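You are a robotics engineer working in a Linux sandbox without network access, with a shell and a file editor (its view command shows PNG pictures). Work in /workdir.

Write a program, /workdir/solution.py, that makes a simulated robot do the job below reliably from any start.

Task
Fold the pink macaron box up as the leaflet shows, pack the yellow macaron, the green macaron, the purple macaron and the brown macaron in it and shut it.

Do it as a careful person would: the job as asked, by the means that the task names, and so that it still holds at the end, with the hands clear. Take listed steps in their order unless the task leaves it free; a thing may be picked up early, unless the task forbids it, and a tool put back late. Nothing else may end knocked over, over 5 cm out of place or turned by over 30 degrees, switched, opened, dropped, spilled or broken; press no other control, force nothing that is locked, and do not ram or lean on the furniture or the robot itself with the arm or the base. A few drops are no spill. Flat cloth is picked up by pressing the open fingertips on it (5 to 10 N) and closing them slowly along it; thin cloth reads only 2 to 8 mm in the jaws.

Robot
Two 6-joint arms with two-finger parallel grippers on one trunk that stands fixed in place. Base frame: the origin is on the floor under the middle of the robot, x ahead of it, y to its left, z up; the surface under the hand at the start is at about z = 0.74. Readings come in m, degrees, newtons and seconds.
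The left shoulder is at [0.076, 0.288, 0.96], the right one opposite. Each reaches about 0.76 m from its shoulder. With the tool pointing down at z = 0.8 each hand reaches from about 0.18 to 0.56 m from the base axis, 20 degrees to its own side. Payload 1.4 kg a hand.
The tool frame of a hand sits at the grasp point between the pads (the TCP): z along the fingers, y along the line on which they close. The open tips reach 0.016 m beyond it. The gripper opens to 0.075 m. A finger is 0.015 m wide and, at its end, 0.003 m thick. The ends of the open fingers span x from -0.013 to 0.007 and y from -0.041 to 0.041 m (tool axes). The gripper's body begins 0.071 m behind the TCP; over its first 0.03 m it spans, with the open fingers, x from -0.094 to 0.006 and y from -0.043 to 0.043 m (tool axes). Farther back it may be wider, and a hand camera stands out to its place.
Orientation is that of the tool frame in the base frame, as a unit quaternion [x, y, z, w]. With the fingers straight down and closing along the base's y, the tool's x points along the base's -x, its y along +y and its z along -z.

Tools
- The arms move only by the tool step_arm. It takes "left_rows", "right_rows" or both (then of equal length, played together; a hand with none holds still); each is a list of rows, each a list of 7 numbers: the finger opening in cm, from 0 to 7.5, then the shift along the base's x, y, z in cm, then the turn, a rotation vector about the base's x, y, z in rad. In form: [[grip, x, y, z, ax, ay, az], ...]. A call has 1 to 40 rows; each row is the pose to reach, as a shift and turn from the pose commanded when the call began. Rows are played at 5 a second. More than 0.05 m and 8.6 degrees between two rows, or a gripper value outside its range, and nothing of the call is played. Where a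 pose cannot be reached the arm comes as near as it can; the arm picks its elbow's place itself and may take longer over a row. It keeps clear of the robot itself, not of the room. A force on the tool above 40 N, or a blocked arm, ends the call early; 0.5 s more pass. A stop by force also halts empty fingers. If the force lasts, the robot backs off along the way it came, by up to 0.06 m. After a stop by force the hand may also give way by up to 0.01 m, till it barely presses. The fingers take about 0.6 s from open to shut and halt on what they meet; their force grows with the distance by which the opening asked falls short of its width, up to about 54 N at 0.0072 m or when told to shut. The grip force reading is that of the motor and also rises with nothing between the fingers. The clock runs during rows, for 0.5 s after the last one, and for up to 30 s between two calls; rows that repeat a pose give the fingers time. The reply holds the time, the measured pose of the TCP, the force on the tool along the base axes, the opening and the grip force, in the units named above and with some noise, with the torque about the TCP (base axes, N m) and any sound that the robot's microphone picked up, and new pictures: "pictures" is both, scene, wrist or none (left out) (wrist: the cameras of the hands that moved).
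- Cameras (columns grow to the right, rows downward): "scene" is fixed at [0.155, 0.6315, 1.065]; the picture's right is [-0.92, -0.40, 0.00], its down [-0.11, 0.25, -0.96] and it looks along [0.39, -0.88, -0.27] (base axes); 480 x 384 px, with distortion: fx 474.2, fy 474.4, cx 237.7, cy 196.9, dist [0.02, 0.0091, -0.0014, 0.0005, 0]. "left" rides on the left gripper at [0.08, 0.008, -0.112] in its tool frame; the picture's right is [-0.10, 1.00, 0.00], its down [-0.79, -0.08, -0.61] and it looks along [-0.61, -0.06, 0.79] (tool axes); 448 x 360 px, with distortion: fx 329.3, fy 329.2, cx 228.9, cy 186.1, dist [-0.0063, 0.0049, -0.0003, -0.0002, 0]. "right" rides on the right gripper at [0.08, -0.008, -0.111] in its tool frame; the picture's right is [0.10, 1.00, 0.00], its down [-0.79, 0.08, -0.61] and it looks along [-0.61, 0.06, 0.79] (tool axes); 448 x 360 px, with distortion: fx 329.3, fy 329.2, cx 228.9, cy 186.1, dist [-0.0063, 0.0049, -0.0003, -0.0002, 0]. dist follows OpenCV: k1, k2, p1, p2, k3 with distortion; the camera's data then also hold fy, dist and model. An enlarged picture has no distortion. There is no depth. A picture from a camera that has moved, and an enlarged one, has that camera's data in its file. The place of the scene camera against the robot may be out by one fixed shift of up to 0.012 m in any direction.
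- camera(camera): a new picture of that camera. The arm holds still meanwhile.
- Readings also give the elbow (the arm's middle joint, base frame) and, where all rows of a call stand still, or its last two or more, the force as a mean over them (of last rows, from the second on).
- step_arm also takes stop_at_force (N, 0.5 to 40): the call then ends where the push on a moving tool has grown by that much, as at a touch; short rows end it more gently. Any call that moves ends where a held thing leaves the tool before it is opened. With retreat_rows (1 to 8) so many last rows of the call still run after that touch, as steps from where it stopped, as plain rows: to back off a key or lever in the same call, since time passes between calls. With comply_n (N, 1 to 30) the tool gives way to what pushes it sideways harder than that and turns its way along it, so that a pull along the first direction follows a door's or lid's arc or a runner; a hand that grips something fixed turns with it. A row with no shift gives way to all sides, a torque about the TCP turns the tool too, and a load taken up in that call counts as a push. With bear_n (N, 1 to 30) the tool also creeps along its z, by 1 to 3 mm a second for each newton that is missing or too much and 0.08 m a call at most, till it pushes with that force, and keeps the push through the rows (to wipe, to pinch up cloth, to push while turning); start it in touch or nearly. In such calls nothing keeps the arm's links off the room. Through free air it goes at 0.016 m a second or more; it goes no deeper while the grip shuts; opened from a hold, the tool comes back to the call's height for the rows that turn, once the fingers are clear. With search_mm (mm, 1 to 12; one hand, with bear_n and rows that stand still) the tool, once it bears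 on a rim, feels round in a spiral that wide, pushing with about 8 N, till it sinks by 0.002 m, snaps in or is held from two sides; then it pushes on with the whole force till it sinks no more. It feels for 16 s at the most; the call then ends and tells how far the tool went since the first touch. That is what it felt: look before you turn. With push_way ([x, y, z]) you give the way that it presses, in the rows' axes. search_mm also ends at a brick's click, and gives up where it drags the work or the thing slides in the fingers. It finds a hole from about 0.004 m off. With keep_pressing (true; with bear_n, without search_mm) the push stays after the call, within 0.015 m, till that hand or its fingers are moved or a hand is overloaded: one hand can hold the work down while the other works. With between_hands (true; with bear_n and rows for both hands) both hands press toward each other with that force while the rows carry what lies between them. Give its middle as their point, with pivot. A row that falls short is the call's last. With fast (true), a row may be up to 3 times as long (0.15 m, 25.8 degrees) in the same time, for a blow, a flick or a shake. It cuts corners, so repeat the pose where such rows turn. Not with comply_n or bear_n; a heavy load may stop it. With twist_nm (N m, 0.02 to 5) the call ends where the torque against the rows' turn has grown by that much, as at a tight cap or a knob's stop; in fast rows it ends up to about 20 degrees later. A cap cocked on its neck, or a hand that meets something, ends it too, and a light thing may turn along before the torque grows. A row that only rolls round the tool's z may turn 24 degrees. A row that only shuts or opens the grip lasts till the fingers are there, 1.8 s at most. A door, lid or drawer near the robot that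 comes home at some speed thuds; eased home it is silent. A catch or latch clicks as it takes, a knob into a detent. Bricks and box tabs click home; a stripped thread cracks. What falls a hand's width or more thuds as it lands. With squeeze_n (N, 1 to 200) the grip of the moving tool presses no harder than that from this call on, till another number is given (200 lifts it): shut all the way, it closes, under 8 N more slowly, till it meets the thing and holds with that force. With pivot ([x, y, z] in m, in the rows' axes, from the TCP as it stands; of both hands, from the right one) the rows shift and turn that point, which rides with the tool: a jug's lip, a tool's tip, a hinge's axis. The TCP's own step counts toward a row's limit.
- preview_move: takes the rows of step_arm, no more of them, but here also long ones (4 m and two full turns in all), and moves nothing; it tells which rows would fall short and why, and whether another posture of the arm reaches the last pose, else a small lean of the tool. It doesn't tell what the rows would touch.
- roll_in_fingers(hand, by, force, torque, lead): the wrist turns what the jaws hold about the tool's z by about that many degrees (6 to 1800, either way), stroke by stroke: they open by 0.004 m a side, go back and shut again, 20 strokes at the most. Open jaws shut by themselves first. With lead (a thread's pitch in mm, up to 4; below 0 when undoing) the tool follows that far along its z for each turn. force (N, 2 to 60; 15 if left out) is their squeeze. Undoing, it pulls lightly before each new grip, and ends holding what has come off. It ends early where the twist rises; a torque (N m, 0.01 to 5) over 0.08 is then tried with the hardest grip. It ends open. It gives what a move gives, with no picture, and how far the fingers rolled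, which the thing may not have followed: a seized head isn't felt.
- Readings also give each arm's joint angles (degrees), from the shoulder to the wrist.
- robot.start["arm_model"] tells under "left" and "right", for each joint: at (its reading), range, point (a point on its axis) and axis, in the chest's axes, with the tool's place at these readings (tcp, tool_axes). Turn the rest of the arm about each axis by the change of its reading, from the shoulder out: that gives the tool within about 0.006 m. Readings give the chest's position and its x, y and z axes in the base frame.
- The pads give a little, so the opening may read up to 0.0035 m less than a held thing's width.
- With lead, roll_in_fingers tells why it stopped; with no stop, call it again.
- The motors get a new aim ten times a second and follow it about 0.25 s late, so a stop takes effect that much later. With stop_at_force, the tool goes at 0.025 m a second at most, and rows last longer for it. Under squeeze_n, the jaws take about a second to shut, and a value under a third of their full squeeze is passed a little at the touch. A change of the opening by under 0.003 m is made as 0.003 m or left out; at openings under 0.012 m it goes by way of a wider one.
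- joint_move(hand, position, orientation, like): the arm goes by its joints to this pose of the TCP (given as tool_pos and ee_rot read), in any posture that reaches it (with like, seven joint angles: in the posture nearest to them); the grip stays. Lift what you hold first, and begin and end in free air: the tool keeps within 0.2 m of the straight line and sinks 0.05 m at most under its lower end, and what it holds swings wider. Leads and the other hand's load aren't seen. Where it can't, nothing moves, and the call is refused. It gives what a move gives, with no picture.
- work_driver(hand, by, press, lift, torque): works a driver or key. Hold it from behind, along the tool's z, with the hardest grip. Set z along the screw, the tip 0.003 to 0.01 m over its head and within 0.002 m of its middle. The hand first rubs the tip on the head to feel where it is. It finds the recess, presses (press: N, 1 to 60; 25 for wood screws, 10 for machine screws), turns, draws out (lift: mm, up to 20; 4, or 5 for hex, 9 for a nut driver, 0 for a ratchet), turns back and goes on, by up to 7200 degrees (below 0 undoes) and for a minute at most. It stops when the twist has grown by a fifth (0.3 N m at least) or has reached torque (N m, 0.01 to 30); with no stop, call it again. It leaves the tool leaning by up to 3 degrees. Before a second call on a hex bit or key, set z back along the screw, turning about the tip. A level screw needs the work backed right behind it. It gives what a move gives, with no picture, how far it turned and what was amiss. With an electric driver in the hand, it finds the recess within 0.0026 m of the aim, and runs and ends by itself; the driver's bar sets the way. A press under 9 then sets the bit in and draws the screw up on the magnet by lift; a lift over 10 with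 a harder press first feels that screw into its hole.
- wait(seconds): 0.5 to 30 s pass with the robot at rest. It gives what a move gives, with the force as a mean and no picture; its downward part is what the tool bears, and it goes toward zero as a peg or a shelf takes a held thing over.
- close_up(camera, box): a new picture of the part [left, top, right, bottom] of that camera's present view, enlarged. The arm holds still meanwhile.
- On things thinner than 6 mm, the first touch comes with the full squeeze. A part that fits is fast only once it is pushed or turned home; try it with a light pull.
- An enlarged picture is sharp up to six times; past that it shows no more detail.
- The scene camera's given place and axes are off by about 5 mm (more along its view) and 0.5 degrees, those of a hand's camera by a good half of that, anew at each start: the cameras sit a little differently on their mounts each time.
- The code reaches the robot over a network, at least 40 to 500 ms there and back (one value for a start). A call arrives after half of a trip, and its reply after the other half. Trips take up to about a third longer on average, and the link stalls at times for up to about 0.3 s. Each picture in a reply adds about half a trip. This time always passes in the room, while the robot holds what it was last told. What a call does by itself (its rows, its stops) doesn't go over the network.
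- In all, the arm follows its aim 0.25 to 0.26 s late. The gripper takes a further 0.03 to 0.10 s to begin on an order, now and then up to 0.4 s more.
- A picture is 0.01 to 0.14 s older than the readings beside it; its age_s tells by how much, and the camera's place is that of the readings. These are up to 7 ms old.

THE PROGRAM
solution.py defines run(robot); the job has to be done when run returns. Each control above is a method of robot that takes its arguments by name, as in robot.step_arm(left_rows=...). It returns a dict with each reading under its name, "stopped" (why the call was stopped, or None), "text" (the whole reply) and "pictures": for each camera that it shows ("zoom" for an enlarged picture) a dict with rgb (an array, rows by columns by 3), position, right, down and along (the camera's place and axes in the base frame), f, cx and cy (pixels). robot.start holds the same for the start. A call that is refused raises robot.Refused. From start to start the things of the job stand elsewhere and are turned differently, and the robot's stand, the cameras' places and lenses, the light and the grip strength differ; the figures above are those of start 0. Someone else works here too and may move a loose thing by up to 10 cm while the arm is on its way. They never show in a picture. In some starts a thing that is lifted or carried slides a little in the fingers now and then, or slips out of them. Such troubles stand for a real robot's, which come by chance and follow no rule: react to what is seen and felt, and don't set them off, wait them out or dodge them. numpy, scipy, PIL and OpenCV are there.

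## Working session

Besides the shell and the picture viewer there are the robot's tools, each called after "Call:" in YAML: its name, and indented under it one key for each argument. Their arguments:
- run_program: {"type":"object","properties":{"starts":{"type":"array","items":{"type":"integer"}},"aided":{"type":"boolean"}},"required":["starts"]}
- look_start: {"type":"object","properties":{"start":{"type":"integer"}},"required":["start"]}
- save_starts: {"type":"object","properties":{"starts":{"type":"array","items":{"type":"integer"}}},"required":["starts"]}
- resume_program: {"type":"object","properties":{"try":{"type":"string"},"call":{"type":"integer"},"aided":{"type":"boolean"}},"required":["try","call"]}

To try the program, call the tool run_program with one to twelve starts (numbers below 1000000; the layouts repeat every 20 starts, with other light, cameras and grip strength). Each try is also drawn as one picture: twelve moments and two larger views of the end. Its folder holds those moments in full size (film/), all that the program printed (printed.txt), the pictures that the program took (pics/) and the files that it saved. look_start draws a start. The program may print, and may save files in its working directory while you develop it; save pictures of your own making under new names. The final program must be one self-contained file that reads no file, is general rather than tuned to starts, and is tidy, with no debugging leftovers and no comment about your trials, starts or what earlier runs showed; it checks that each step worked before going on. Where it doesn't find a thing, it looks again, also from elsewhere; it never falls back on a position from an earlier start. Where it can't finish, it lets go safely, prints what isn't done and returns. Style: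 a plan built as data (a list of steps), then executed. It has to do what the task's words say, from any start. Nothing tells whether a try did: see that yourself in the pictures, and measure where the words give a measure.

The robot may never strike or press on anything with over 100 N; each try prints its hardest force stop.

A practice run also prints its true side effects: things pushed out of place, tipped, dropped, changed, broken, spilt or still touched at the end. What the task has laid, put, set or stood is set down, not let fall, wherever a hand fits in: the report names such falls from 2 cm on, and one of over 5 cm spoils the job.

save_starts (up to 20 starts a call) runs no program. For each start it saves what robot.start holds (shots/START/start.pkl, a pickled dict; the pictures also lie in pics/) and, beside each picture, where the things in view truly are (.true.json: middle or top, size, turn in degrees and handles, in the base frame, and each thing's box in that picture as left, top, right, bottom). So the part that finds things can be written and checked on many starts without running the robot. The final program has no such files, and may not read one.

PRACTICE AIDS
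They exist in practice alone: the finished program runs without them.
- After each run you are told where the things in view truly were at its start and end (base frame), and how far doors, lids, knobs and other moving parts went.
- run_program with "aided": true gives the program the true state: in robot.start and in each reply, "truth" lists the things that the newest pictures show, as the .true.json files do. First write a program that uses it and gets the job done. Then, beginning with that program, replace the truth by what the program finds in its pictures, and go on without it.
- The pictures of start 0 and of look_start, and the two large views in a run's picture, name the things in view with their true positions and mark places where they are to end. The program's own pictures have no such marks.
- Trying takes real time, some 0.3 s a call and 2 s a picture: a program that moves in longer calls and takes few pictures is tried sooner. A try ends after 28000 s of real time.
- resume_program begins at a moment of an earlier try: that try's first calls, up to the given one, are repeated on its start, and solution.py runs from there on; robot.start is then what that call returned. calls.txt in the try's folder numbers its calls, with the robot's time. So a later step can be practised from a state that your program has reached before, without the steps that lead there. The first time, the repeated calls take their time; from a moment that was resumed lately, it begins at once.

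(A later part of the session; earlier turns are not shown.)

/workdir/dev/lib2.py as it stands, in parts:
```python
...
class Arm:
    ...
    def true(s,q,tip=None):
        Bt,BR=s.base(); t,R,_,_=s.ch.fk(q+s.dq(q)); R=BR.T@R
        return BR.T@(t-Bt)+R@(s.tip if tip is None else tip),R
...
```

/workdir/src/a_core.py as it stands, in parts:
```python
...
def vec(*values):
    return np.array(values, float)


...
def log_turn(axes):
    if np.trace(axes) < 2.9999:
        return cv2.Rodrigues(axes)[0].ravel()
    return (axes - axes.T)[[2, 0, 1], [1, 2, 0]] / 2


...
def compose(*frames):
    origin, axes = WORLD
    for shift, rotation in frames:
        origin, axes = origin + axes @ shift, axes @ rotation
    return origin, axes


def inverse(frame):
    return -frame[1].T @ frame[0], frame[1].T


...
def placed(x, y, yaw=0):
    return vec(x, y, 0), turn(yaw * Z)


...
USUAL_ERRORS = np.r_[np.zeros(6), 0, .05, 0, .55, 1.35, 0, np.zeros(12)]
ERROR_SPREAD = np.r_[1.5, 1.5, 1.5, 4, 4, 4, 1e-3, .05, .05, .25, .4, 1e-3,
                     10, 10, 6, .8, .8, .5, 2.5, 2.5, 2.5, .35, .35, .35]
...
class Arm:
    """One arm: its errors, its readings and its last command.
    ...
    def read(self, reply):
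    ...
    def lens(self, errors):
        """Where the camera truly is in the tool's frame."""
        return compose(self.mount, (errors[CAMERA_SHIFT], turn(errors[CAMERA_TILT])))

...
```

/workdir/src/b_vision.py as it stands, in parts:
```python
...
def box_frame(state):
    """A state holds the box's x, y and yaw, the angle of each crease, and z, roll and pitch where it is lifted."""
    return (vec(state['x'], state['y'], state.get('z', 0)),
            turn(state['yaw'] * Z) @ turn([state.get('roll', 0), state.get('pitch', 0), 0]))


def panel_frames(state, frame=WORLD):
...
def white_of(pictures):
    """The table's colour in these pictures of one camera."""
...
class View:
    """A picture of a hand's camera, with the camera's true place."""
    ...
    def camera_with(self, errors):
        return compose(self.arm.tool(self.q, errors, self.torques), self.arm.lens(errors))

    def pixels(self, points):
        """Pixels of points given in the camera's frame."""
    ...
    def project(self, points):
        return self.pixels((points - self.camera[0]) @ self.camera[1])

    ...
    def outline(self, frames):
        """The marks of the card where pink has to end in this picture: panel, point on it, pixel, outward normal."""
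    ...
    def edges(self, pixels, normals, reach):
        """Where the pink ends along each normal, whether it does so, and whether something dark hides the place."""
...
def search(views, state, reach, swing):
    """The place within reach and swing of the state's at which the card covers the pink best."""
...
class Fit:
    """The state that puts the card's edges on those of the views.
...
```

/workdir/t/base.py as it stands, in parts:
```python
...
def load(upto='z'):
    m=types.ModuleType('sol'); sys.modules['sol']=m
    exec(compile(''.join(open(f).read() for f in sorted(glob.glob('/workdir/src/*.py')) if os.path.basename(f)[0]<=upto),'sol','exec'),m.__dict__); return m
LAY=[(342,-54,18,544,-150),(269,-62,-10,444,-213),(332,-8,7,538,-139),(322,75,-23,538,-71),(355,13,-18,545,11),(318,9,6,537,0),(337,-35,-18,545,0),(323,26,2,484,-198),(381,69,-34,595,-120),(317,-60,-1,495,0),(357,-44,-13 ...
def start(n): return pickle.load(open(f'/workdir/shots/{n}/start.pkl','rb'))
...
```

Call:
run_program:
  starts: [21,28,36,34]
  aided: true

```text
start 21: the program ran to its end; ended at 60 s after 46 calls; force stops 0; side effects: none; picture: runs/065_start21/film.png
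truly, at the start (base frame, m): pink macaron box middle [0.269, -0.062, 0.741], turned 170.0 degrees; macaron middle [0.442, 0.027, 0.757], turned 91.0 degrees; pink macaron box inside top [0.268, -0.064, 0.743], turned 170.0 degrees; macaron middle [0.444, -0.053, 0.757], turned 131.0 degrees; macaron middle [0.445, -0.133, 0.757], turned 171.0 degrees; macaron middle [0.446, -0.213, 0.757], turned -149.0 degrees; pink macaron box left lid wing middle [0.317, -0.274, 0.741], turned to 0.0 degrees (shut 90.0, open 0.0); pink macaron box wall top middle [0.292, 0.064, 0.741], turned to -0.0 degrees (shut 90.0, open 0.0); pink macaron box left back ear middle [0.345, -0.178, 0.741], turned to 0.0 degrees (shut 90.0, open 0.0); pink macaron box inner wall middle [0.297, 0.09, 0.741], turned to 0.0 degrees (shut 90.0, open 0.0); pink macaron box front wall middle [0.287, 0.037, 0.741], turned to -0.0 degrees (shut 90.0, open 0.0); pink macaron box right front ear middle [0.193, 0.055, 0.741], turned to -0.0 degrees (shut 90.0, open 0.0); pink macaron box lid middle [0.234, -0.256, 0.741], turned to 0.0 degrees (shut 90.0, open 0.0); pink macaron box back wall middle [0.251, -0.162, 0.741], turned to -0.0 degrees (shut 90.0, open 0.0); pink macaron box left front ear middle [0.381, 0.021, 0.741], turned to -0.0 degrees (shut 90.0, open 0.0); pink macaron box lid flap middle [0.217, -0.345, 0.741], turned to 0.0 degrees (shut 90.0, open 0.0)
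truly, at the end (base frame, m): pink macaron box middle [0.269, -0.062, 0.741], turned 170.0 degrees; macaron middle [0.442, 0.027, 0.757], turned 91.0 degrees; pink macaron box inside top [0.268, -0.064, 0.743], turned 170.0 degrees; macaron middle [0.444, -0.053, 0.757], turned 131.0 degrees; macaron middle [0.445, -0.133, 0.757], turned 171.0 degrees; macaron middle [0.446, -0.213, 0.757], turned -149.0 degrees; ribbed ring middle [0.325, 0.295, 0.747], turned -90.0 degrees; pink macaron box left lid wing middle [0.317, -0.274, 0.741], turned to 0.0 degrees (shut 90.0, open 0.0); pink macaron box lid middle [0.234, -0.256, 0.741], turned to 0.0 degrees (shut 90.0, open 0.0); pink macaron box left back ear middle [0.345, -0.178, 0.741], turned to 0.0 degrees (shut 90.0, open 0.0); beaded ring middle [0.23, 0.295, 0.745], turned -90.0 degrees; roller handle middle [0.42, 0.295, 0.767], turned -90.0 degrees; pink macaron box back wall middle [0.251, -0.162, 0.741], turned to -0.0 degrees (shut 90.0, open 0.0); pink macaron box lid flap middle [0.217, -0.345, 0.741], turned to 0.0 degrees (shut 90.0, open 0.0); pink macaron box inner wall middle [0.297, 0.09, 0.741], turned to 0.0 degrees (shut 90.0, open 0.0); pink macaron box right lid wing middle [0.149, -0.243, 0.741], turned to 0.0 degrees (shut 90.0, open 0.0)
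truly, parts that move: pink macaron box left lid wing turns from 90 (shut) to 0 (open) degrees: 0 at the start, 0 to 0 on the way, 0 at the end; pink macaron box wall top turns from 90 (shut) to 0 (open) degrees: -0 at the start, -0 to -0 on the way, -0 at the end; pink macaron box left back ear turns from 90 (shut) to 0 (open) degrees: 0 at the start, 0 to 0 on the way, 0 at the end; pink macaron box inner wall turns from 90 (shut) to 0 (open) degrees: 0 at the start, 0 to 0 on the way, 0 at the end; pink macaron box front wall turns from 90 (shut) to 0 (open) degrees: -0 at the start, -0 to -0 on the way, -0 at the end; pink macaron box right front ear turns from 90 (shut) to 0 (open) degrees: -0 at the start, -0 to -0 on the way, -0 at the end; pink macaron box lid turns from 90 (shut) to 0 (open) degrees: 0 at the start, 0 to 0 on the way, 0 at the end; pink macaron box back wall turns from 90 (shut) to 0 (open) degrees: -0 at the start, -0 to -0 on the way, -0 at the end

start 28: the program ran to its end; ended at 59 s after 46 calls; force stops 0; side effects: none; picture: runs/065_start28/film.png
truly, at the start (base frame, m): pink macaron box middle [0.381, 0.069, 0.741], turned 146.0 degrees; macaron middle [0.595, 0.12, 0.757], turned 90.0 degrees; pink macaron box inside top [0.38, 0.068, 0.743], turned 146.0 degrees; macaron middle [0.595, 0.04, 0.757], turned 130.0 degrees; macaron middle [0.595, -0.04, 0.757], turned 170.0 degrees; macaron middle [0.595, -0.12, 0.757], turned -150.0 degrees; pink macaron box right front ear middle [0.359, 0.207, 0.741], turned to -0.0 degrees (shut 90.0, open 0.0); pink macaron box right side middle [0.301, 0.123, 0.741], turned to -0.0 degrees (shut 90.0, open 0.0); pink macaron box front wall middle [0.437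, 0.152, 0.741], turned to -0.0 degrees (shut 90.0, open 0.0); pink macaron box wall top middle [0.453, 0.175, 0.741], turned to -0.0 degrees (shut 90.0, open 0.0); pink macaron box inner wall middle [0.468, 0.197, 0.741], turned to -0.0 degrees (shut 90.0, open 0.0); pink macaron box lid middle [0.27, -0.093, 0.741], turned to -0.0 degrees (shut 90.0, open 0.0); pink macaron box right back ear middle [0.245, 0.04, 0.741], turned to 0.0 degrees (shut 90.0, open 0.0); pink macaron box left front ear middle [0.517, 0.1, 0.741], turned to -0.0 degrees (shut 90.0, open 0.0); pink macaron box right lid wing middle [0.198, -0.048, 0.741], turned to 0.0 degrees (shut 90.0, open 0.0); pink macaron box left side middle [0.46, 0.015, 0.741], turned to -0.0 degrees (shut 90.0, open 0.0)
truly, at the end (base frame, m): pink macaron box middle [0.381, 0.069, 0.741], turned 146.0 degrees; macaron middle [0.595, 0.12, 0.757], turned 90.0 degrees; pink macaron box inside top [0.38, 0.068, 0.743], turned 146.0 degrees; macaron middle [0.595, 0.04, 0.757], turned 130.0 degrees; macaron middle [0.595, -0.04, 0.757], turned 170.0 degrees; macaron middle [0.595, -0.12, 0.757], turned -150.0 degrees; pink macaron box right front ear middle [0.359, 0.207, 0.741], turned to -0.0 degrees (shut 90.0, open 0.0); pink macaron box left lid wing middle [0.339, -0.144, 0.741], turned to 0.0 degrees (shut 90.0, open 0.0); pink macaron box lid flap middle [0.219, -0.168, 0.741], turned to 0.0 degrees (shut 90.0, open 0.0); pink macaron box right side middle [0.301, 0.123, 0.741], turned to -0.0 degrees (shut 90.0, open 0.0); pink macaron box lid middle [0.27, -0.093, 0.741], turned to -0.0 degrees (shut 90.0, open 0.0); pink macaron box front wall middle [0.437, 0.152, 0.741], turned to -0.0 degrees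 (shut 90.0, open 0.0); pink macaron box wall top middle [0.453, 0.175, 0.741], turned to -0.0 degrees (shut 90.0, open 0.0); beaded ring middle [0.38, 0.395, 0.745], turned -90.0 degrees; pink macaron box inner wall middle [0.468, 0.197, 0.741], turned to -0.0 degrees (shut 90.0, open 0.0); pink macaron box left back ear middle [0.403, -0.068, 0.741], turned to 0.0 degrees (shut 90.0, open 0.0)
truly, parts that move: pink macaron box right front ear turns from 90 (shut) to 0 (open) degrees: -0 at the start, -0 to -0 on the way, -0 at the end; pink macaron box right side turns from 90 (shut) to 0 (open) degrees: -0 at the start, -0 to -0 on the way, -0 at the end; pink macaron box front wall turns from 90 (shut) to 0 (open) degrees: -0 at the start, -0 to -0 on the way, -0 at the end; pink macaron box wall top turns from 90 (shut) to 0 (open) degrees: -0 at the start, -0 to -0 on the way, -0 at the end; pink macaron box inner wall turns from 90 (shut) to 0 (open) degrees: -0 at the start, -0 to -0 on the way, -0 at the end; pink macaron box lid turns from 90 (shut) to 0 (open) degrees: -0 at the start, -0 to -0 on the way, -0 at the end; pink macaron box right back ear turns from 90 (shut) to 0 (open) degrees: 0 at the start, 0 to 0 on the way, 0 at the end; pink macaron box left front ear turns from 90 (shut) to 0 (open) degrees: -0 at the start, -0 to -0 on the way, -0 at the end

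start 36: the program ran to its end; ended at 57 s after 46 calls; force stops 0; side effects: none; picture: runs/065_start36/film.png
truly, at the start (base frame, m): pink macaron box middle [0.229, 0.154, 0.741], turned -175.0 degrees; macaron middle [0.444, 0.177, 0.757], turned 86.0 degrees; pink macaron box inside top [0.229, 0.152, 0.743], turned -175.0 degrees; macaron middle [0.439, 0.097, 0.757], turned 126.0 degrees; macaron middle [0.434, 0.018, 0.757], turned 166.0 degrees; macaron middle [0.428, -0.062, 0.757], turned -154.0 degrees; pink macaron box left front ear middle [0.316, 0.264, 0.741], turned to -0.0 degrees (shut 90.0, open 0.0); pink macaron box left side middle [0.324, 0.161, 0.741], turned to -0.0 degrees (shut 90.0, open 0.0); pink macaron box front wall middle [0.221, 0.254, 0.741], turned to -0.0 degrees (shut 90.0, open 0.0); pink macaron box wall top middle [0.219, 0.281, 0.741], turned to -0.0 degrees (shut 90.0, open 0.0); pink macaron box inner wall middle [0.216, 0.308, 0.741], turned to 0.0 degrees (shut 90.0, open 0.0); pink macaron box left back ear middle [0.333, 0.062, 0.741], turned to 0.0 degrees (shut 90.0, open 0.0); ribbed ring middle [0.325, 0.445, 0.747], turned -90.0 degrees; roller handle middle [0.42, 0.445, 0.767], turned -90.0 degrees; pink macaron box back wall middle [0.237, 0.053, 0.741], turned to -0.0 degrees (shut 90.0, open 0.0); beaded ring middle [0.23, 0.445, 0.745], turned -90.0 degrees
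truly, at the end (base frame, m): pink macaron box middle [0.229, 0.154, 0.741], turned -175.0 degrees; macaron middle [0.444, 0.177, 0.757], turned 86.0 degrees; pink macaron box inside top [0.229, 0.152, 0.743], turned -175.0 degrees; macaron middle [0.439, 0.097, 0.757], turned 126.0 degrees; macaron middle [0.434, 0.018, 0.757], turned 166.0 degrees; macaron middle [0.428, -0.062, 0.757], turned -154.0 degrees; pink macaron box left front ear middle [0.316, 0.264, 0.741], turned to -0.0 degrees (shut 90.0, open 0.0); pink macaron box front wall middle [0.221, 0.254, 0.741], turned to -0.0 degrees (shut 90.0, open 0.0); pink macaron box left side middle [0.324, 0.161, 0.741], turned to -0.0 degrees (shut 90.0, open 0.0); pink macaron box wall top middle [0.219, 0.281, 0.741], turned to -0.0 degrees (shut 90.0, open 0.0); pink macaron box inner wall middle [0.216, 0.308, 0.741], turned to 0.0 degrees (shut 90.0, open 0.0); pink macaron box lid flap middle [0.253, -0.133, 0.741], turned to 0.0 degrees (shut 90.0, open 0.0); pink macaron box right front ear middle [0.126, 0.248, 0.741], turned to -0.0 degrees (shut 90.0, open 0.0); pink macaron box left back ear middle [0.333, 0.062, 0.741], turned to 0.0 degrees (shut 90.0, open 0.0); pink macaron box right side middle [0.134, 0.146, 0.741], turned to -0.0 degrees (shut 90.0, open 0.0); pink macaron box back wall middle [0.237, 0.053, 0.741], turned to -0.0 degrees (shut 90.0, open 0.0)
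truly, parts that move: pink macaron box left front ear turns from 90 (shut) to 0 (open) degrees: -0 at the start, -0 to -0 on the way, -0 at the end; pink macaron box left side turns from 90 (shut) to 0 (open) degrees: -0 at the start, -0 to -0 on the way, -0 at the end; pink macaron box front wall turns from 90 (shut) to 0 (open) degrees: -0 at the start, -0 to -0 on the way, -0 at the end; pink macaron box wall top turns from 90 (shut) to 0 (open) degrees: -0 at the start, -0 to -0 on the way, -0 at the end; pink macaron box inner wall turns from 90 (shut) to 0 (open) degrees: 0 at the start, 0 to 0 on the way, 0 at the end; pink macaron box left back ear turns from 90 (shut) to 0 (open) degrees: 0 at the start, 0 to 0 on the way, 0 at the end; pink macaron box back wall turns from 90 (shut) to 0 (open) degrees: -0 at the start, -0 to -0 on the way, -0 at the end; pink macaron box lid flap turns from 90 (shut) to 0 (open) degrees: 0 at the start, 0 to 0 on the way, 0 at the end

start 34: the program ran to its end; ended at 62 s after 46 calls; force stops 0; side effects: none; picture: runs/065_start34/film.png
truly, at the start (base frame, m): pink macaron box middle [0.384, 0.032, 0.741], turned -162.0 degrees; macaron middle [0.595, 0.07, 0.757], turned 90.0 degrees; pink macaron box inside top [0.385, 0.03, 0.743], turned -162.0 degrees; macaron middle [0.595, -0.01, 0.757], turned 130.0 degrees; macaron middle [0.595, -0.09, 0.757], turned 170.0 degrees; macaron middle [0.595, -0.17, 0.757], turned -150.0 degrees; pink macaron box right lid wing middle [0.363, -0.184, 0.741], turned to 0.0 degrees (shut 90.0, open 0.0); pink macaron box lid middle [0.443, -0.155, 0.741], turned to 0.0 degrees (shut 90.0, open 0.0); pink macaron box lid flap middle [0.47, -0.242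, 0.741], turned to 0.0 degrees (shut 90.0, open 0.0); pink macaron box right back ear middle [0.323, -0.092, 0.741], turned to 0.0 degrees (shut 90.0, open 0.0); pink macaron box back wall middle [0.414, -0.064, 0.741], turned to -0.0 degrees (shut 90.0, open 0.0); pink macaron box left lid wing middle [0.525, -0.133, 0.741], turned to 0.0 degrees (shut 90.0, open 0.0); pink macaron box right front ear middle [0.262, 0.101, 0.741], turned to -0.0 degrees (shut 90.0, open 0.0); pink macaron box right side middle [0.293, 0.003, 0.741], turned to -0.0 degrees (shut 90.0, open 0.0); pink macaron box left back ear middle [0.505, -0.035, 0.741], turned to 0.0 degrees (shut 90.0, open 0.0); pink macaron box front wall middle [0.354, 0.128, 0.741], turned to -0.0 degrees (shut 90.0, open 0.0)
truly, at the end (base frame, m): pink macaron box middle [0.384, 0.032, 0.741], turned -162.0 degrees; macaron middle [0.595, 0.07, 0.757], turned 90.0 degrees; pink macaron box inside top [0.385, 0.03, 0.743], turned -162.0 degrees; macaron middle [0.595, -0.01, 0.757], turned 130.0 degrees; macaron middle [0.595, -0.09, 0.757], turned 170.0 degrees; macaron middle [0.595, -0.17, 0.757], turned -150.0 degrees; pink macaron box inner wall middle [0.337, 0.18, 0.741], turned to 0.0 degrees (shut 90.0, open 0.0); pink macaron box right lid wing middle [0.363, -0.184, 0.741], turned to 0.0 degrees (shut 90.0, open 0.0); pink macaron box wall top middle [0.345, 0.154, 0.741], turned to -0.0 degrees (shut 90.0, open 0.0); pink macaron box front wall middle [0.354, 0.128, 0.741], turned to -0.0 degrees (shut 90.0, open 0.0); beaded ring middle [0.38, 0.345, 0.745], turned -90.0 degrees; pink macaron box right front ear middle [0.262, 0.101, 0.741], turned to -0.0 degrees (shut 90.0, open 0.0);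 pink macaron box right back ear middle [0.323, -0.092, 0.741], turned to 0.0 degrees (shut 90.0, open 0.0); pink macaron box left front ear middle [0.444, 0.158, 0.741], turned to -0.0 degrees (shut 90.0, open 0.0); pink macaron box lid middle [0.443, -0.155, 0.741], turned to 0.0 degrees (shut 90.0, open 0.0); pink macaron box lid flap middle [0.47, -0.242, 0.741], turned to 0.0 degrees (shut 90.0, open 0.0)
truly, parts that move: pink macaron box right lid wing turns from 90 (shut) to 0 (open) degrees: 0 at the start, 0 to 0 on the way, 0 at the end; pink macaron box lid turns from 90 (shut) to 0 (open) degrees: 0 at the start, 0 to 0 on the way, 0 at the end; pink macaron box lid flap turns from 90 (shut) to 0 (open) degrees: 0 at the start, 0 to 0 on the way, 0 at the end; pink macaron box right back ear turns from 90 (shut) to 0 (open) degrees: 0 at the start, 0 to 0 on the way, 0 at the end; pink macaron box back wall turns from 90 (shut) to 0 (open) degrees: -0 at the start, -0 to -0 on the way, -0 at the end; pink macaron box left lid wing turns from 90 (shut) to 0 (open) degrees: 0 at the start, 0 to 0 on the way, 0 at the end; pink macaron box right front ear turns from 90 (shut) to 0 (open) degrees: -0 at the start, -0 to -0 on the way, -0 at the end; pink macaron box right side turns from 90 (shut) to 0 (open) degrees: -0 at the start, -0 to -0 on the way, -0 at the end
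```

```bash
ls /workdir/runs | tail -5
```

```text
064_start2
065_start21
065_start28
065_start34
065_start36
```

```bash
cd /workdir/t; cat >> base.py <<'E'
def montage(ims,cols,w,path='/tmp/g.png'):
    import cv2
    ims=[cv2.resize(np.ascontiguousarray(i),(w,int(w*.8)),interpolation=cv2.INTER_AREA) for i in ims]; ims+=[ims[0]*0]*(-len(ims)%cols)
    cv2.imwrite(path,np.vstack([np.hstack(ims[i:i+cols]) for i in range(0,len(ims),cols)])[...,::-1])
E
python3 -c "
from base import *
ims=[]
for n in (21,28):
    L=pickle.load(open(f'../runs/065_start{n}/log.pkl','rb'))['log']; ims+=[L[i]['pic']['rgb'] for i in (0,1,2,4,7,11,12,16)]
montage(ims,4,380)"
```

```text
(no output)
```

View /tmp/g.png

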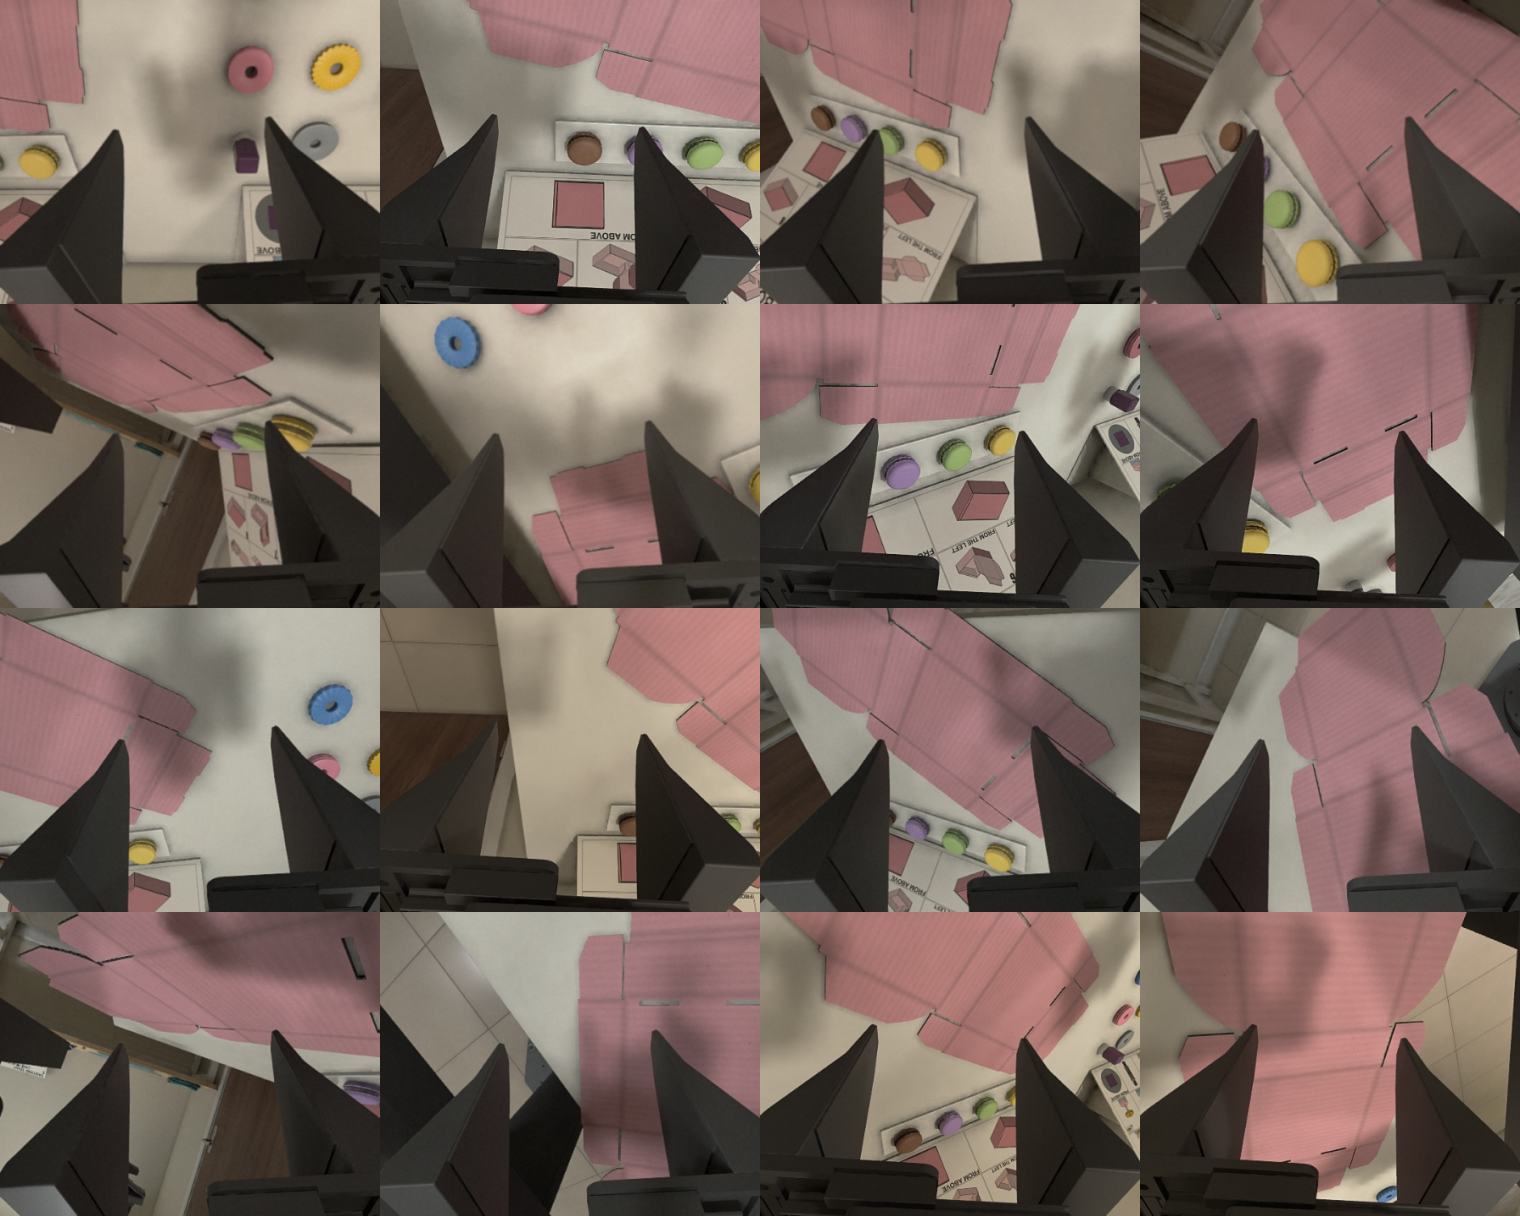

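```bash
cd /workdir; cat > src/c_calibration.py <<'E'


# ---------------------------------------------------------------- the arms' errors

POSE_SPREADS = dict(x=25, y=25, z=20, roll=6, pitch=6, yaw=6)
POSE_NOISE = vec(.3, .3, .3, .08, .08, .08)


class Sighting:
    """The pose of the flat blank as one view has it."""

    def __init__(self, view, state, reach):
        self.view = view
        view.camera = view.camera_with(view.arm.errors)
        if reach:
            state = search([view], state, reach, reach / 5)
        fit = Fit([view], state, POSE_SPREADS, (20, 14, 9, 5, 3) if reach else (6, 3, 2))
        self.good = fit.count > 40 and fit.share > .55
        self.frame = box_frame(fit.state)
        spread = np.linalg.inv(fit.information + 1e-4 * np.eye(6)) + np.diag(POSE_NOISE ** 2)
        self.weights = np.linalg.cholesky(np.linalg.inv(spread)).T

    def miss(self, errors, blank):
        origin, axes = compose(self.view.camera, inverse(self.view.camera_with(errors)), blank)
        return self.weights @ np.r_[origin - self.frame[0], np.degrees(log_turn(self.frame[1].T @ axes))]


def adjust(sightings, state):
    """Sets the arms' errors so that all sightings show one blank on the table; gives its state and each one's miss."""
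    arms = list(dict.fromkeys(sighting.view.arm for sighting in sightings))

    def errors_of(x):
        return dict(zip(arms, USUAL_ERRORS + ERROR_SPREAD * x[3:].reshape(len(arms), -1)))

    def misses(x):
        errors, blank = errors_of(x), placed(*x[:3])
        rows = np.array([sighting.miss(errors[sighting.view.arm], blank) for sighting in sightings])
        return np.r_[x[3:], (rows / (1 + (rows ** 2).mean(1, keepdims=True) / 16) ** .25).ravel()]

    first = np.concatenate([[state['x'], state['y'], state['yaw']]] + [(arm.errors - USUAL_ERRORS) / ERROR_SPREAD for arm in arms])
    x = least_squares(misses, first, max_nfev=12, ftol=1e-3).x
    for arm, errors in errors_of(x).items():
        arm.errors = errors
    return (dict(zip(('x', 'y', 'yaw'), x[:3])),
            vec(*(np.sqrt(np.mean(sighting.miss(sighting.view.arm.errors, placed(*x[:3])) ** 2) for sighting in sightings)))


def calibrate(views):
    """Finds the flat blank and the arms' errors from views of both hands; gives None where they do not agree."""
    arms = list(dict.fromkeys(view.arm for view in views))
    for arm in arms:
        arm.errors = USUAL_ERRORS.copy()
        own = [view for view in views if view.arm is arm]
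        state = search(own[::3], dict(x=320, y=30, yaw=0), 160, 45)
        sightings = []
        for view in own:
            sighting = Sighting(view, state, 40 if len(sightings) < 4 else 20)
            if sighting.good:
                sightings.append(sighting)
                state, _ = adjust(sightings, state)
        if len(sightings) < 4:
            return None
        yield [sighting for sighting in (Sighting(view, state, 0) for view in own) if sighting.good], state
E
cat > t/cal.py <<'E'
from base import *
import time,cv2
S=load('c'); globals().update({k:v for k,v in vars(S).items() if not k.startswith('__')})
n=int(sys.argv[1]); D=pickle.load(open(glob.glob(f'../runs/*_start{n}/log.pkl')[0],'rb'))
arms={h:Arm(h,D['start']) for h in('left','right')}; views=[]
for h,a in arms.items(): a.white=white_of([e['pic'] for e in D['log'] if e['arm']==h][:2])
for e in D['log']:
    if e['tag']=='home': continue
    a=arms[e['arm']]; a.q=e['q']; views.append(View(a,e['pic']))
def draw(v,state):
    im=v.picture['rgb'].copy(); names,local,px,nm=v.outline(panel_frames(state,box_frame(state))); ed,found,hid=v.edges(px,nm,3)
    for p,f,h in zip(px,found,hid): cv2.circle(im,tuple(np.round(p).astype(int).tolist()),1,(0,255,0) if f else (0,0,255) if h else (255,0,0),-1)
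    return im
t=time.time(); allS=[]
for ss,state in calibrate(views):
    state,m=adjust(ss,state); print(len(ss),{k:round(v,1) for k,v in state.items()},m,ss[0].view.arm.errors.round(2).tolist()); allS+=ss
state,m=adjust(allS,state); print(state,m,LAY[n%20],time.time()-t)
for v in views: v.camera=v.camera_with(v.arm.errors)
montage([draw(v,state) for v in views],5,320)
E
sed -i 's/\*\* 2) for sighting in sightings)))/** 2)) for sighting in sightings)))/' src/c_calibration.py; cd t; python3 cal.py 28
```

```text
10 {'x': np.float64(373.1), 'y': np.float64(75.4), 'yaw': np.float64(-34.0)} [0.7 0.6 0.9 0.6 1.1 1.  0.7 0.7 0.9 0.8] [0.0, 0.6, 0.81, 1.15, 1.09, -1.98, -0.0, 0.02, 0.02, 0.77, 0.99, -0.0, 0.0, -0.0, -0.45, -0.05, -1.26, 0.0, -1.97, -3.09, 4.91, -0.18, 0.1, 0.21]
10 {'x': np.float64(396.5), 'y': np.float64(73.9), 'yaw': np.float64(-33.9)} [0.9 0.6 1.1 0.7 1.  0.8 1.  1.5 1.  1.1] [0.0, -0.28, 0.51, -4.61, -0.98, 2.49, -0.0, 0.04, 0.05, 0.68, 1.08, 0.0, -0.0, 0.0, -1.37, -0.43, -0.83, -0.0, 2.25, 1.23, 1.97, 0.08, -0.01, -0.11]
{'x': np.float64(383.7608128642295), 'y': np.float64(79.71537842315172), 'yaw': np.float64(-33.055115470007735)} [0.7 0.6 0.9 0.6 1.1 1.  0.7 0.7 0.9 0.8 0.9 0.6 1.1 0.7 1.  0.8 1.  1.6 1.  1.1] (381, 69, -34, 595, -120) 9.14758038520813
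```

View /tmp/g.png

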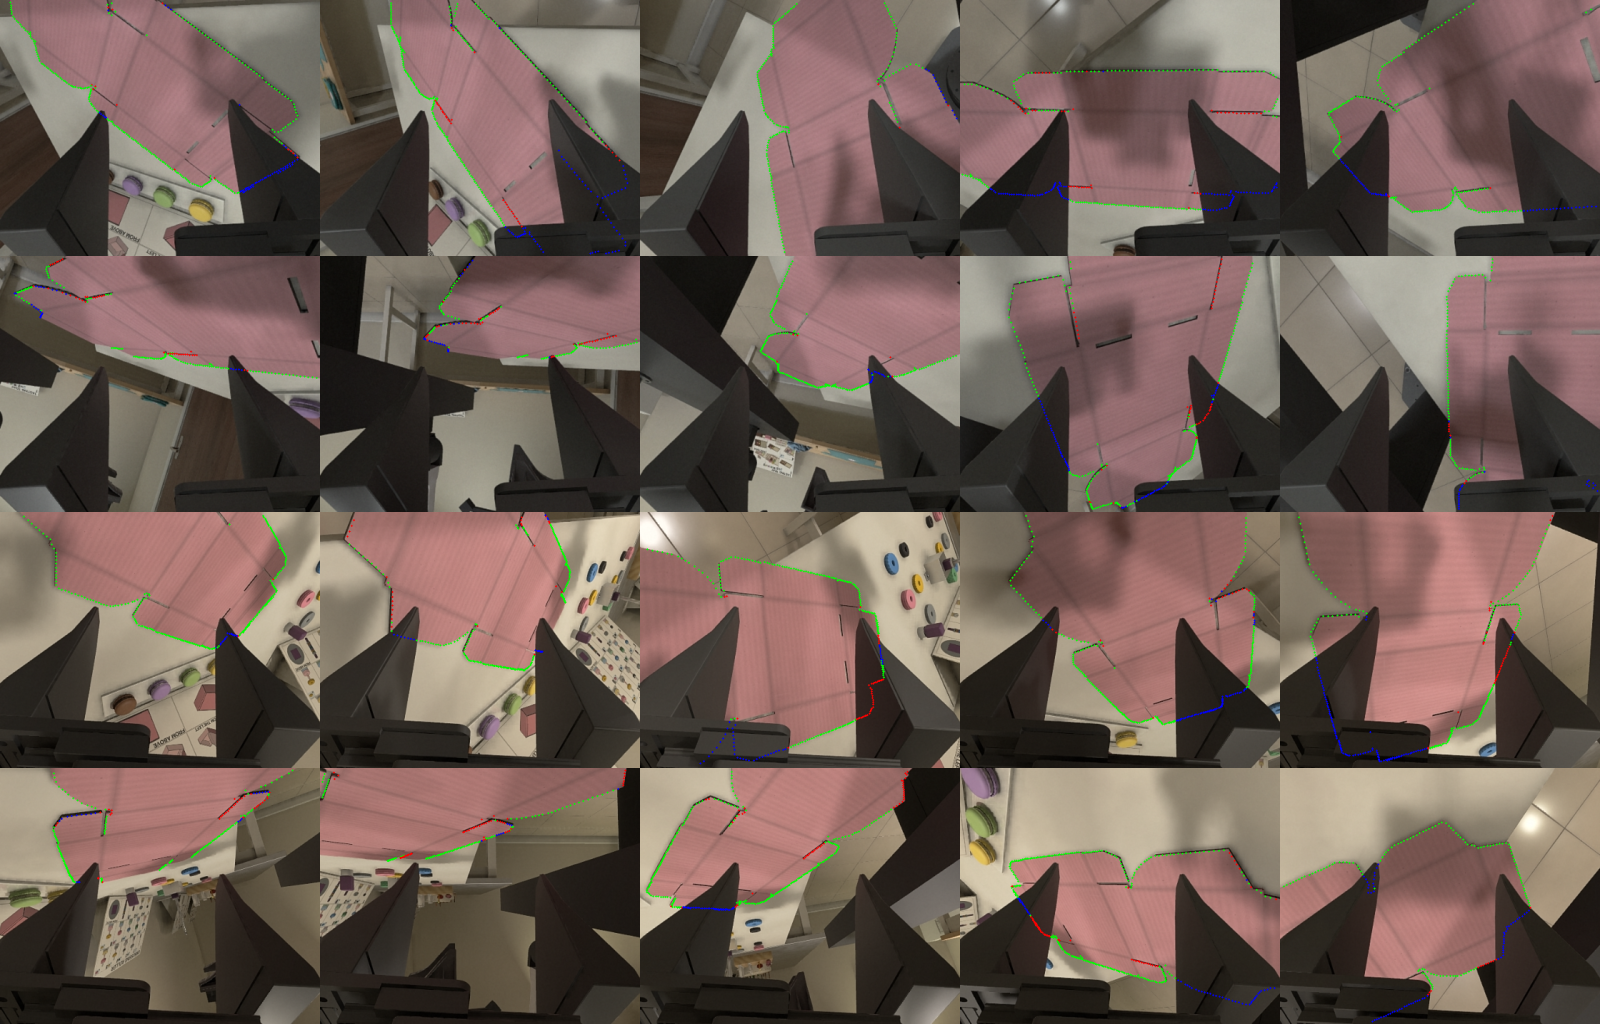

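```bash
cd /workdir/t; for n in 21 34 36; do python3 cal.py $n | sed 's/np.float64//g'; done
```

```text
10 {'x': (259.1), 'y': (-64.3), 'yaw': (-10.8)} [1.  0.9 1.  1.4 2.1 1.2 0.6 1.2 1.  0.9] [-0.0, 0.29, 0.62, 1.11, -2.13, 3.06, -0.0, 0.05, 0.05, 0.75, 0.81, 0.0, 0.0, 0.0, -5.45, -0.1, -1.46, 0.0, 1.56, -1.02, 3.17, -0.26, 0.1, -0.03]
10 {'x': (280.9), 'y': (-59.8), 'yaw': (-10.2)} [0.9 0.6 0.5 0.9 1.  0.7 0.6 0.7 0.8 1. ] [0.0, 0.17, 0.6, -3.75, 0.05, 2.53, 0.0, 0.02, 0.01, 0.71, 1.38, 0.0, 0.0, 0.0, 1.38, 0.03, -0.95, -0.0, 2.47, -0.16, 0.45, -0.2, 0.24, 0.08]
{'x': (272.27599423704635), 'y': (-59.09266847155929), 'yaw': (-9.689419235951107)} [1.  0.9 1.  1.4 2.1 1.2 0.6 1.2 1.  0.9 0.9 0.6 0.5 0.9 1.  0.7 0.6 0.7 0.8 1. ] (269, -62, -10, 444, -213) 8.880673170089722
10 {'x': (380.9), 'y': (33.7), 'yaw': (17.2)} [0.9 0.5 1.2 0.4 1.6 1.  0.8 1.5 1.4 1.2] [-0.0, 0.05, 0.3, 0.06, -1.0, -0.08, 0.0, 0.06, 0.02, 0.71, 0.95, 0.0, 0.0, -0.0, -2.49, 0.16, -0.73, 0.0, 2.0, 0.55, 3.45, 0.19, 0.25, 0.09]
10 {'x': (381.3), 'y': (23.9), 'yaw': (17.0)} [1.4 1.  1.1 1.  1.  1.  1.  1.2 0.7 1.5] [0.0, -0.48, 1.34, -0.62, 1.6, -2.75, -0.0, 0.08, 0.06, 0.51, 0.93, 0.0, 0.0, 0.0, -2.46, 0.03, -0.68, -0.0, 1.08, 1.63, 3.91, 0.15, 0.02, -0.07]
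{'x': (380.744181321803), 'y': (28.90515572243945), 'yaw': (17.128250474190867)} [1.  0.5 1.2 0.4 1.6 1.  0.8 1.5 1.4 1.2 1.4 1.  1.2 1.  1.  1.  1.  1.2 0.7 1.5] (384, 32, 18, 595, -170) 8.217990159988403
10 {'x': (229.5), 'y': (163.8), 'yaw': (5.4)} [0.8 0.4 0.6 1.  1.2 1.  0.6 0.9 0.5 0.7] [0.0, 0.31, 0.79, -1.04, 1.93, -0.29, 0.0, 0.05, 0.04, 0.71, 1.22, -0.0, 0.0, 0.0, -1.37, 0.02, -1.22, -0.0, -2.53, -3.28, 2.79, 0.13, 0.01, 0.15]
10 {'x': (245.2), 'y': (145.8), 'yaw': (4.5)} [1.1 0.8 0.8 0.4 1.1 0.8 1.5 0.8 1.  0.7] [0.0, -0.18, 1.15, -4.52, 1.78, -2.23, -0.0, 0.08, 0.08, 0.56, 0.79, 0.0, 0.0, -0.0, -0.27, 0.75, -0.51, 0.0, 2.86, 1.52, -1.88, -0.03, 0.23, 0.0]
{'x': (233.5883516364449), 'y': (156.37688670460167), 'yaw': (5.43678678085474)} [0.8 0.4 0.6 1.  1.2 1.  0.6 0.9 0.5 0.7 1.1 0.8 0.8 0.4 1.1 0.8 1.5 0.8 1.  0.7] (229, 154, 5, 436, -62) 8.340650081634521
```

```bash
cd /workdir/t; cat >> cal.py <<'E'
for h,a in arms.items():
    own=[v for v in views if v.arm is a]
    M=np.max([v.light/v.level for v in own],0); M=np.sort([v.light/v.level for v in own],0)[-2]; lens=a.lens(a.errors); v=own[0]; out=[]
    for s in(-1,1):
        p=v.pixels((vec(5.5,s*39,16)-lens[0])@lens[1]); x0,y0=np.round(p).astype(int)-14
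        W=cv2.resize(M[y0:y0+28,x0:x0+28],None,fx=4,fy=4,interpolation=cv2.INTER_CUBIC); th=(np.median(W[:10])+np.percentile(W,3))/2; D_=W<th
        r=np.argmax(D_.sum(1)>3); c=np.nonzero(D_[r+8])[0].mean(); px=vec(x0+(c+.5)/4-.5,y0+(r+.5)/4-.5)
        ray=lens[1]@vec((px[0]-v.picture['cx'])/v.picture['f'],(px[1]-v.picture['cy'])/v.picture['f'],1); out+=[px-p,lens[0]+ray*(16-lens[0][2])/ray[2]]
    print(h,*out)
xs,ys=np.meshgrid(np.arange(750,50,-2.),np.arange(550,-550,-2.),indexing='ij'); P=np.stack([xs,ys,0*xs],-1); st=[]
for v in views:
    Pc=(P-v.camera[0])@v.camera[1]; px=v.pixels(Pc).astype('f4'); im=cv2.remap(v.picture['rgb']/v.arm.white/v.level*200,px[...,0],px[...,1],cv2.INTER_LINEAR); ok=(Pc[...,2]>50)&(px[...,0]>0)&(px[...,0]<447)&(px[...,1]>0)&(px[...,1]<300)&~((px[...,1]>140)&(abs(px[...,0]-229)>70)); im[~ok]=np.nan; st.append(im)
import warnings; warnings.simplefilter('ignore')
im=np.nan_to_num(np.nanmedian(st,0)).clip(0,255).astype('u1')
for x in range(100,750,100): im[(750-x)//2,::4]=(0,0,255)
for y in range(-500,550,100): im[::4,(550-y)//2]=(0,0,255)
cv2.imwrite(f'/tmp/m{n}.png',im[...,::-1])
E
for n in 21 28 34 36; do python3 cal.py $n | grep -E '^(left|right)'; done; python3 -c "
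import cv2,numpy as np
i=[cv2.imread(f'/tmp/m{n}.png') for n in(21,28,34,36)]; cv2.imwrite('/tmp/g.png',np.vstack([np.hstack(i[:2]),np.hstack(i[2:])]))"
```

```text
left [2.9 1.4] [  4.6 -37.9  16. ] [6.3 1.1] [ 4.7 41.7 16. ]
right [-2.2 -1.5] [  6.2 -39.9  16. ] [-1.9 -1.3] [ 6.1 37.9 16. ]
left [-3.8 -2.4] [  6.9 -40.3  16. ] [-1.6 -2.5] [ 6.8 38.2 16. ]
right [ 0.1 -0.4] [  5.7 -38.9  16. ] [ 0.8 -0. ] [ 5.5 39.3 16. ]
left [2.6 3.5] [  3.6 -38.3  16. ] [5.5 3.6] [ 3.5 41.4 16. ]
right [-4.3  0.8] [  4.9 -40.8  16. ] [-0.3  1. ] [ 5. 39. 16.]
left [ 2.3 -0.6] [  5.7 -37.9  16. ] [ 5.2 -0.1] [ 5.3 41.2 16. ]
right [-3.7  4.1] [  3.2 -40.8  16. ] [-2.4  2.8] [ 3.9 38.2 16. ]
```

View /tmp/g.png

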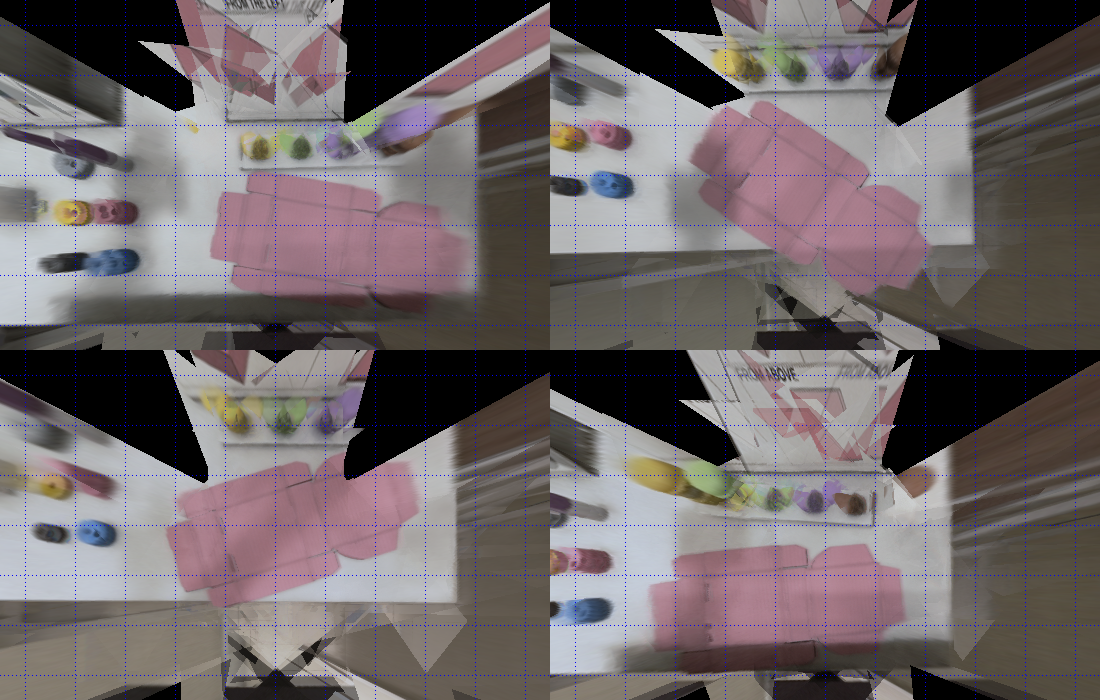

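```bash
cd /workdir; cd t; cat > col.py <<'E'
from base import *
import cv2
S=load('c'); globals().update({k:v for k,v in vars(S).items() if not k.startswith('__')})
rows=[]
for n in range(20):
    st=start(n)
    for h in('left','right'):
        a=Arm(h,st); a.white=white_of([st['pictures'][h]]); v=View(a,st['pictures'][h])
        for t in json.load(open(f'../shots/{n}/pics/000_{h}.true.json'))['things']:
            if t['name']=='macaron':
                b=[x for x in t if 'box' in x or 'pix' in x or 'pic' in x]; l,tp,r,bt=t[b[0]]; x,y=int((l+r)/2),int((tp+bt)/2)
                if 5<x<443 and 5<y<355: rows.append((*np.median(v.colour[y-3:y+4,x-3:x+4].reshape(-1,3),0),v.light[y,x]/v.level,n))
rows=np.array(rows); rows=rows[np.ptp(rows[:,:3],axis=1)>.2]
from scipy.cluster.vq import kmeans2
c,l=kmeans2(rows[:,:3],np.array([[1.45,1.15,.3],[1,1.25,.7],[1,.8,1.15],[1.4,.85,.6]]),minit='matrix')
np.set_printoptions(precision=2)
for k in range(4): print(k,(l==k).sum(),np.percentile(rows[l==k,:4],[5,50,95],axis=0).T.tolist().__repr__()[:0],*np.percentile(rows[l==k,:4],[5,50,95],axis=0))
E
python3 col.py
```

```text
Traceback (most recent call last):
  File "/workdir/t/col.py", line 11, in <module>
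    b=[x for x in t if 'box' in x or 'pix' in x or 'pic' in x]; l,tp,r,bt=t[b[0]]; x,y=int((l+r)/2),int((tp+bt)/2)
                                                                            ~^^^
IndexError: list index out of range
```

```bash
cd /workdir/t; python3 -c "
import json; j=json.load(open('../shots/2/pics/000_left.true.json')); print({k:(v if k!='things' else v[:2]) for k,v in j.items()})" | cut -c1-900
python3 - <<'E'
import re
s=open('col.py').read()
s=s.replace("b=[x for x in t if 'box' in x or 'pix' in x or 'pic' in x]; l,tp,r,bt=t[b[0]]; x,y=int((l+r)/2),int((tp+bt)/2)","p=v.project(np.array(t['centre'])*1000-[0,0,735]); hsv=np.ptp(v.colour,axis=2)*(v.card==0); x,y=p.astype(int)\n                if not(25<x<423 and 25<y<335): continue\n                W=cv2.blur(hsv,(13,13))[y-20:y+21,x-20:x+21]; i=np.unravel_index(W.argmax(),W.shape); x,y=x-20+i[1],y-20+i[0]")
open('col.py','w').write(s)
E
python3 col.py
```

```text
{'time_s': 0.0, 'things': [{'name': 'pink macaron box', 'centre': [0.332, -0.008, 0.741], 'size': [0.143, 0.153, 0.003], 'yaw': -173.0, 'tilt': 0, 'foot_top_z': [0.74, 0.743], 'box': [61, 18, 228, 161]}, {'name': 'macaron', 'centre': [0.535, 0.101, 0.757], 'size': [0.046, 0.046, 0.023], 'yaw': 91.0, 'tilt': 0, 'foot_top_z': [0.746, 0.769], 'box': [243, 202, 274, 230]}]}
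scipy/_lib/_util.py:352: UserWarning: One of the clusters is empty. Re-run kmeans with a different initialization.
  return fun(*args, **kwargs)
Traceback (most recent call last):
  File "/workdir/t/col.py", line 19, in <module>
    for k in range(4): print(k,(l==k).sum(),np.percentile(rows[l==k,:4],[5,50,95],axis=0).T.tolist().__repr__()[:0],*np.percentile(rows[l==k,:4],[5,50,95],axis=0))
                                            ~~~~~~~~~~~~~^^^^^^^^^^^^^^^^^^^^^^^^^^^^^^^^
IndexError: index -1 is out of bounds for axis 0 with size 0
```

```bash
cd /workdir/t; cat > col.py <<'E'
from base import *
import cv2
S=load('c'); globals().update({k:v for k,v in vars(S).items() if not k.startswith('__')})
rows=[]
for n in range(20):
    st=start(n)
    for h in('left','right'):
        a=Arm(h,st); a.white=white_of([st['pictures'][h]]); v=View(a,st['pictures'][h])
        for t in json.load(open(f'../shots/{n}/pics/000_{h}.true.json'))['things']:
            if t['name']=='macaron':
                l,tp,r,bt=t['box']; x,y=int((l+r)/2),int((tp+bt)/2)
                if 5<x<443 and 5<y<355: rows.append((*np.median(v.colour[y-3:y+4,x-3:x+4].reshape(-1,3),0),v.light[y,x]/v.level,n,t['centre'][1]*1000-LAY[n][4]))
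rows=np.array(rows); rows=rows[np.ptp(rows[:,:3],axis=1)>.15]
c=np.array([[1.35,1.1,.45],[.95,1.15,.8],[1,.8,1.1],[1.3,.9,.65]]); l=np.linalg.norm(rows[:,None,:3]-c,axis=2).argmin(1)
np.set_printoptions(precision=2)
for k in range(4): print(k,(l==k).sum(),*np.percentile(rows[l==k,:4],[2,50,98],axis=0))
E
python3 col.py 2>&1 | tail -4
```

```text
  File "/workdir/t/col.py", line 11, in <module>
    l,tp,r,bt=t['box']; x,y=int((l+r)/2),int((tp+bt)/2)
              ~^^^^^^^
KeyError: 'box'
```

```bash
cd /workdir/t; sed -i "s/if t\['name'\]=='macaron':/if t['name']=='macaron' and 'box' in t:/" col.py; python3 col.py 2>&1 | tail -4
```

```text
0 22 [1.17 1.08 0.54 0.57] [1.21 1.1  0.59 0.8 ] [1.26 1.12 0.63 0.86]
1 30 [0.95 1.08 0.69 0.51] [0.97 1.14 0.78 0.71] [1.11 1.15 0.81 0.83]
2 31 [0.94 0.8  1.05 0.49] [0.95 0.81 1.13 0.72] [0.97 0.84 1.15 0.84]
3 29 [1.11 0.88 0.63 0.34] [1.17 0.91 0.76 0.46] [1.2  1.11 0.83 0.81]
```

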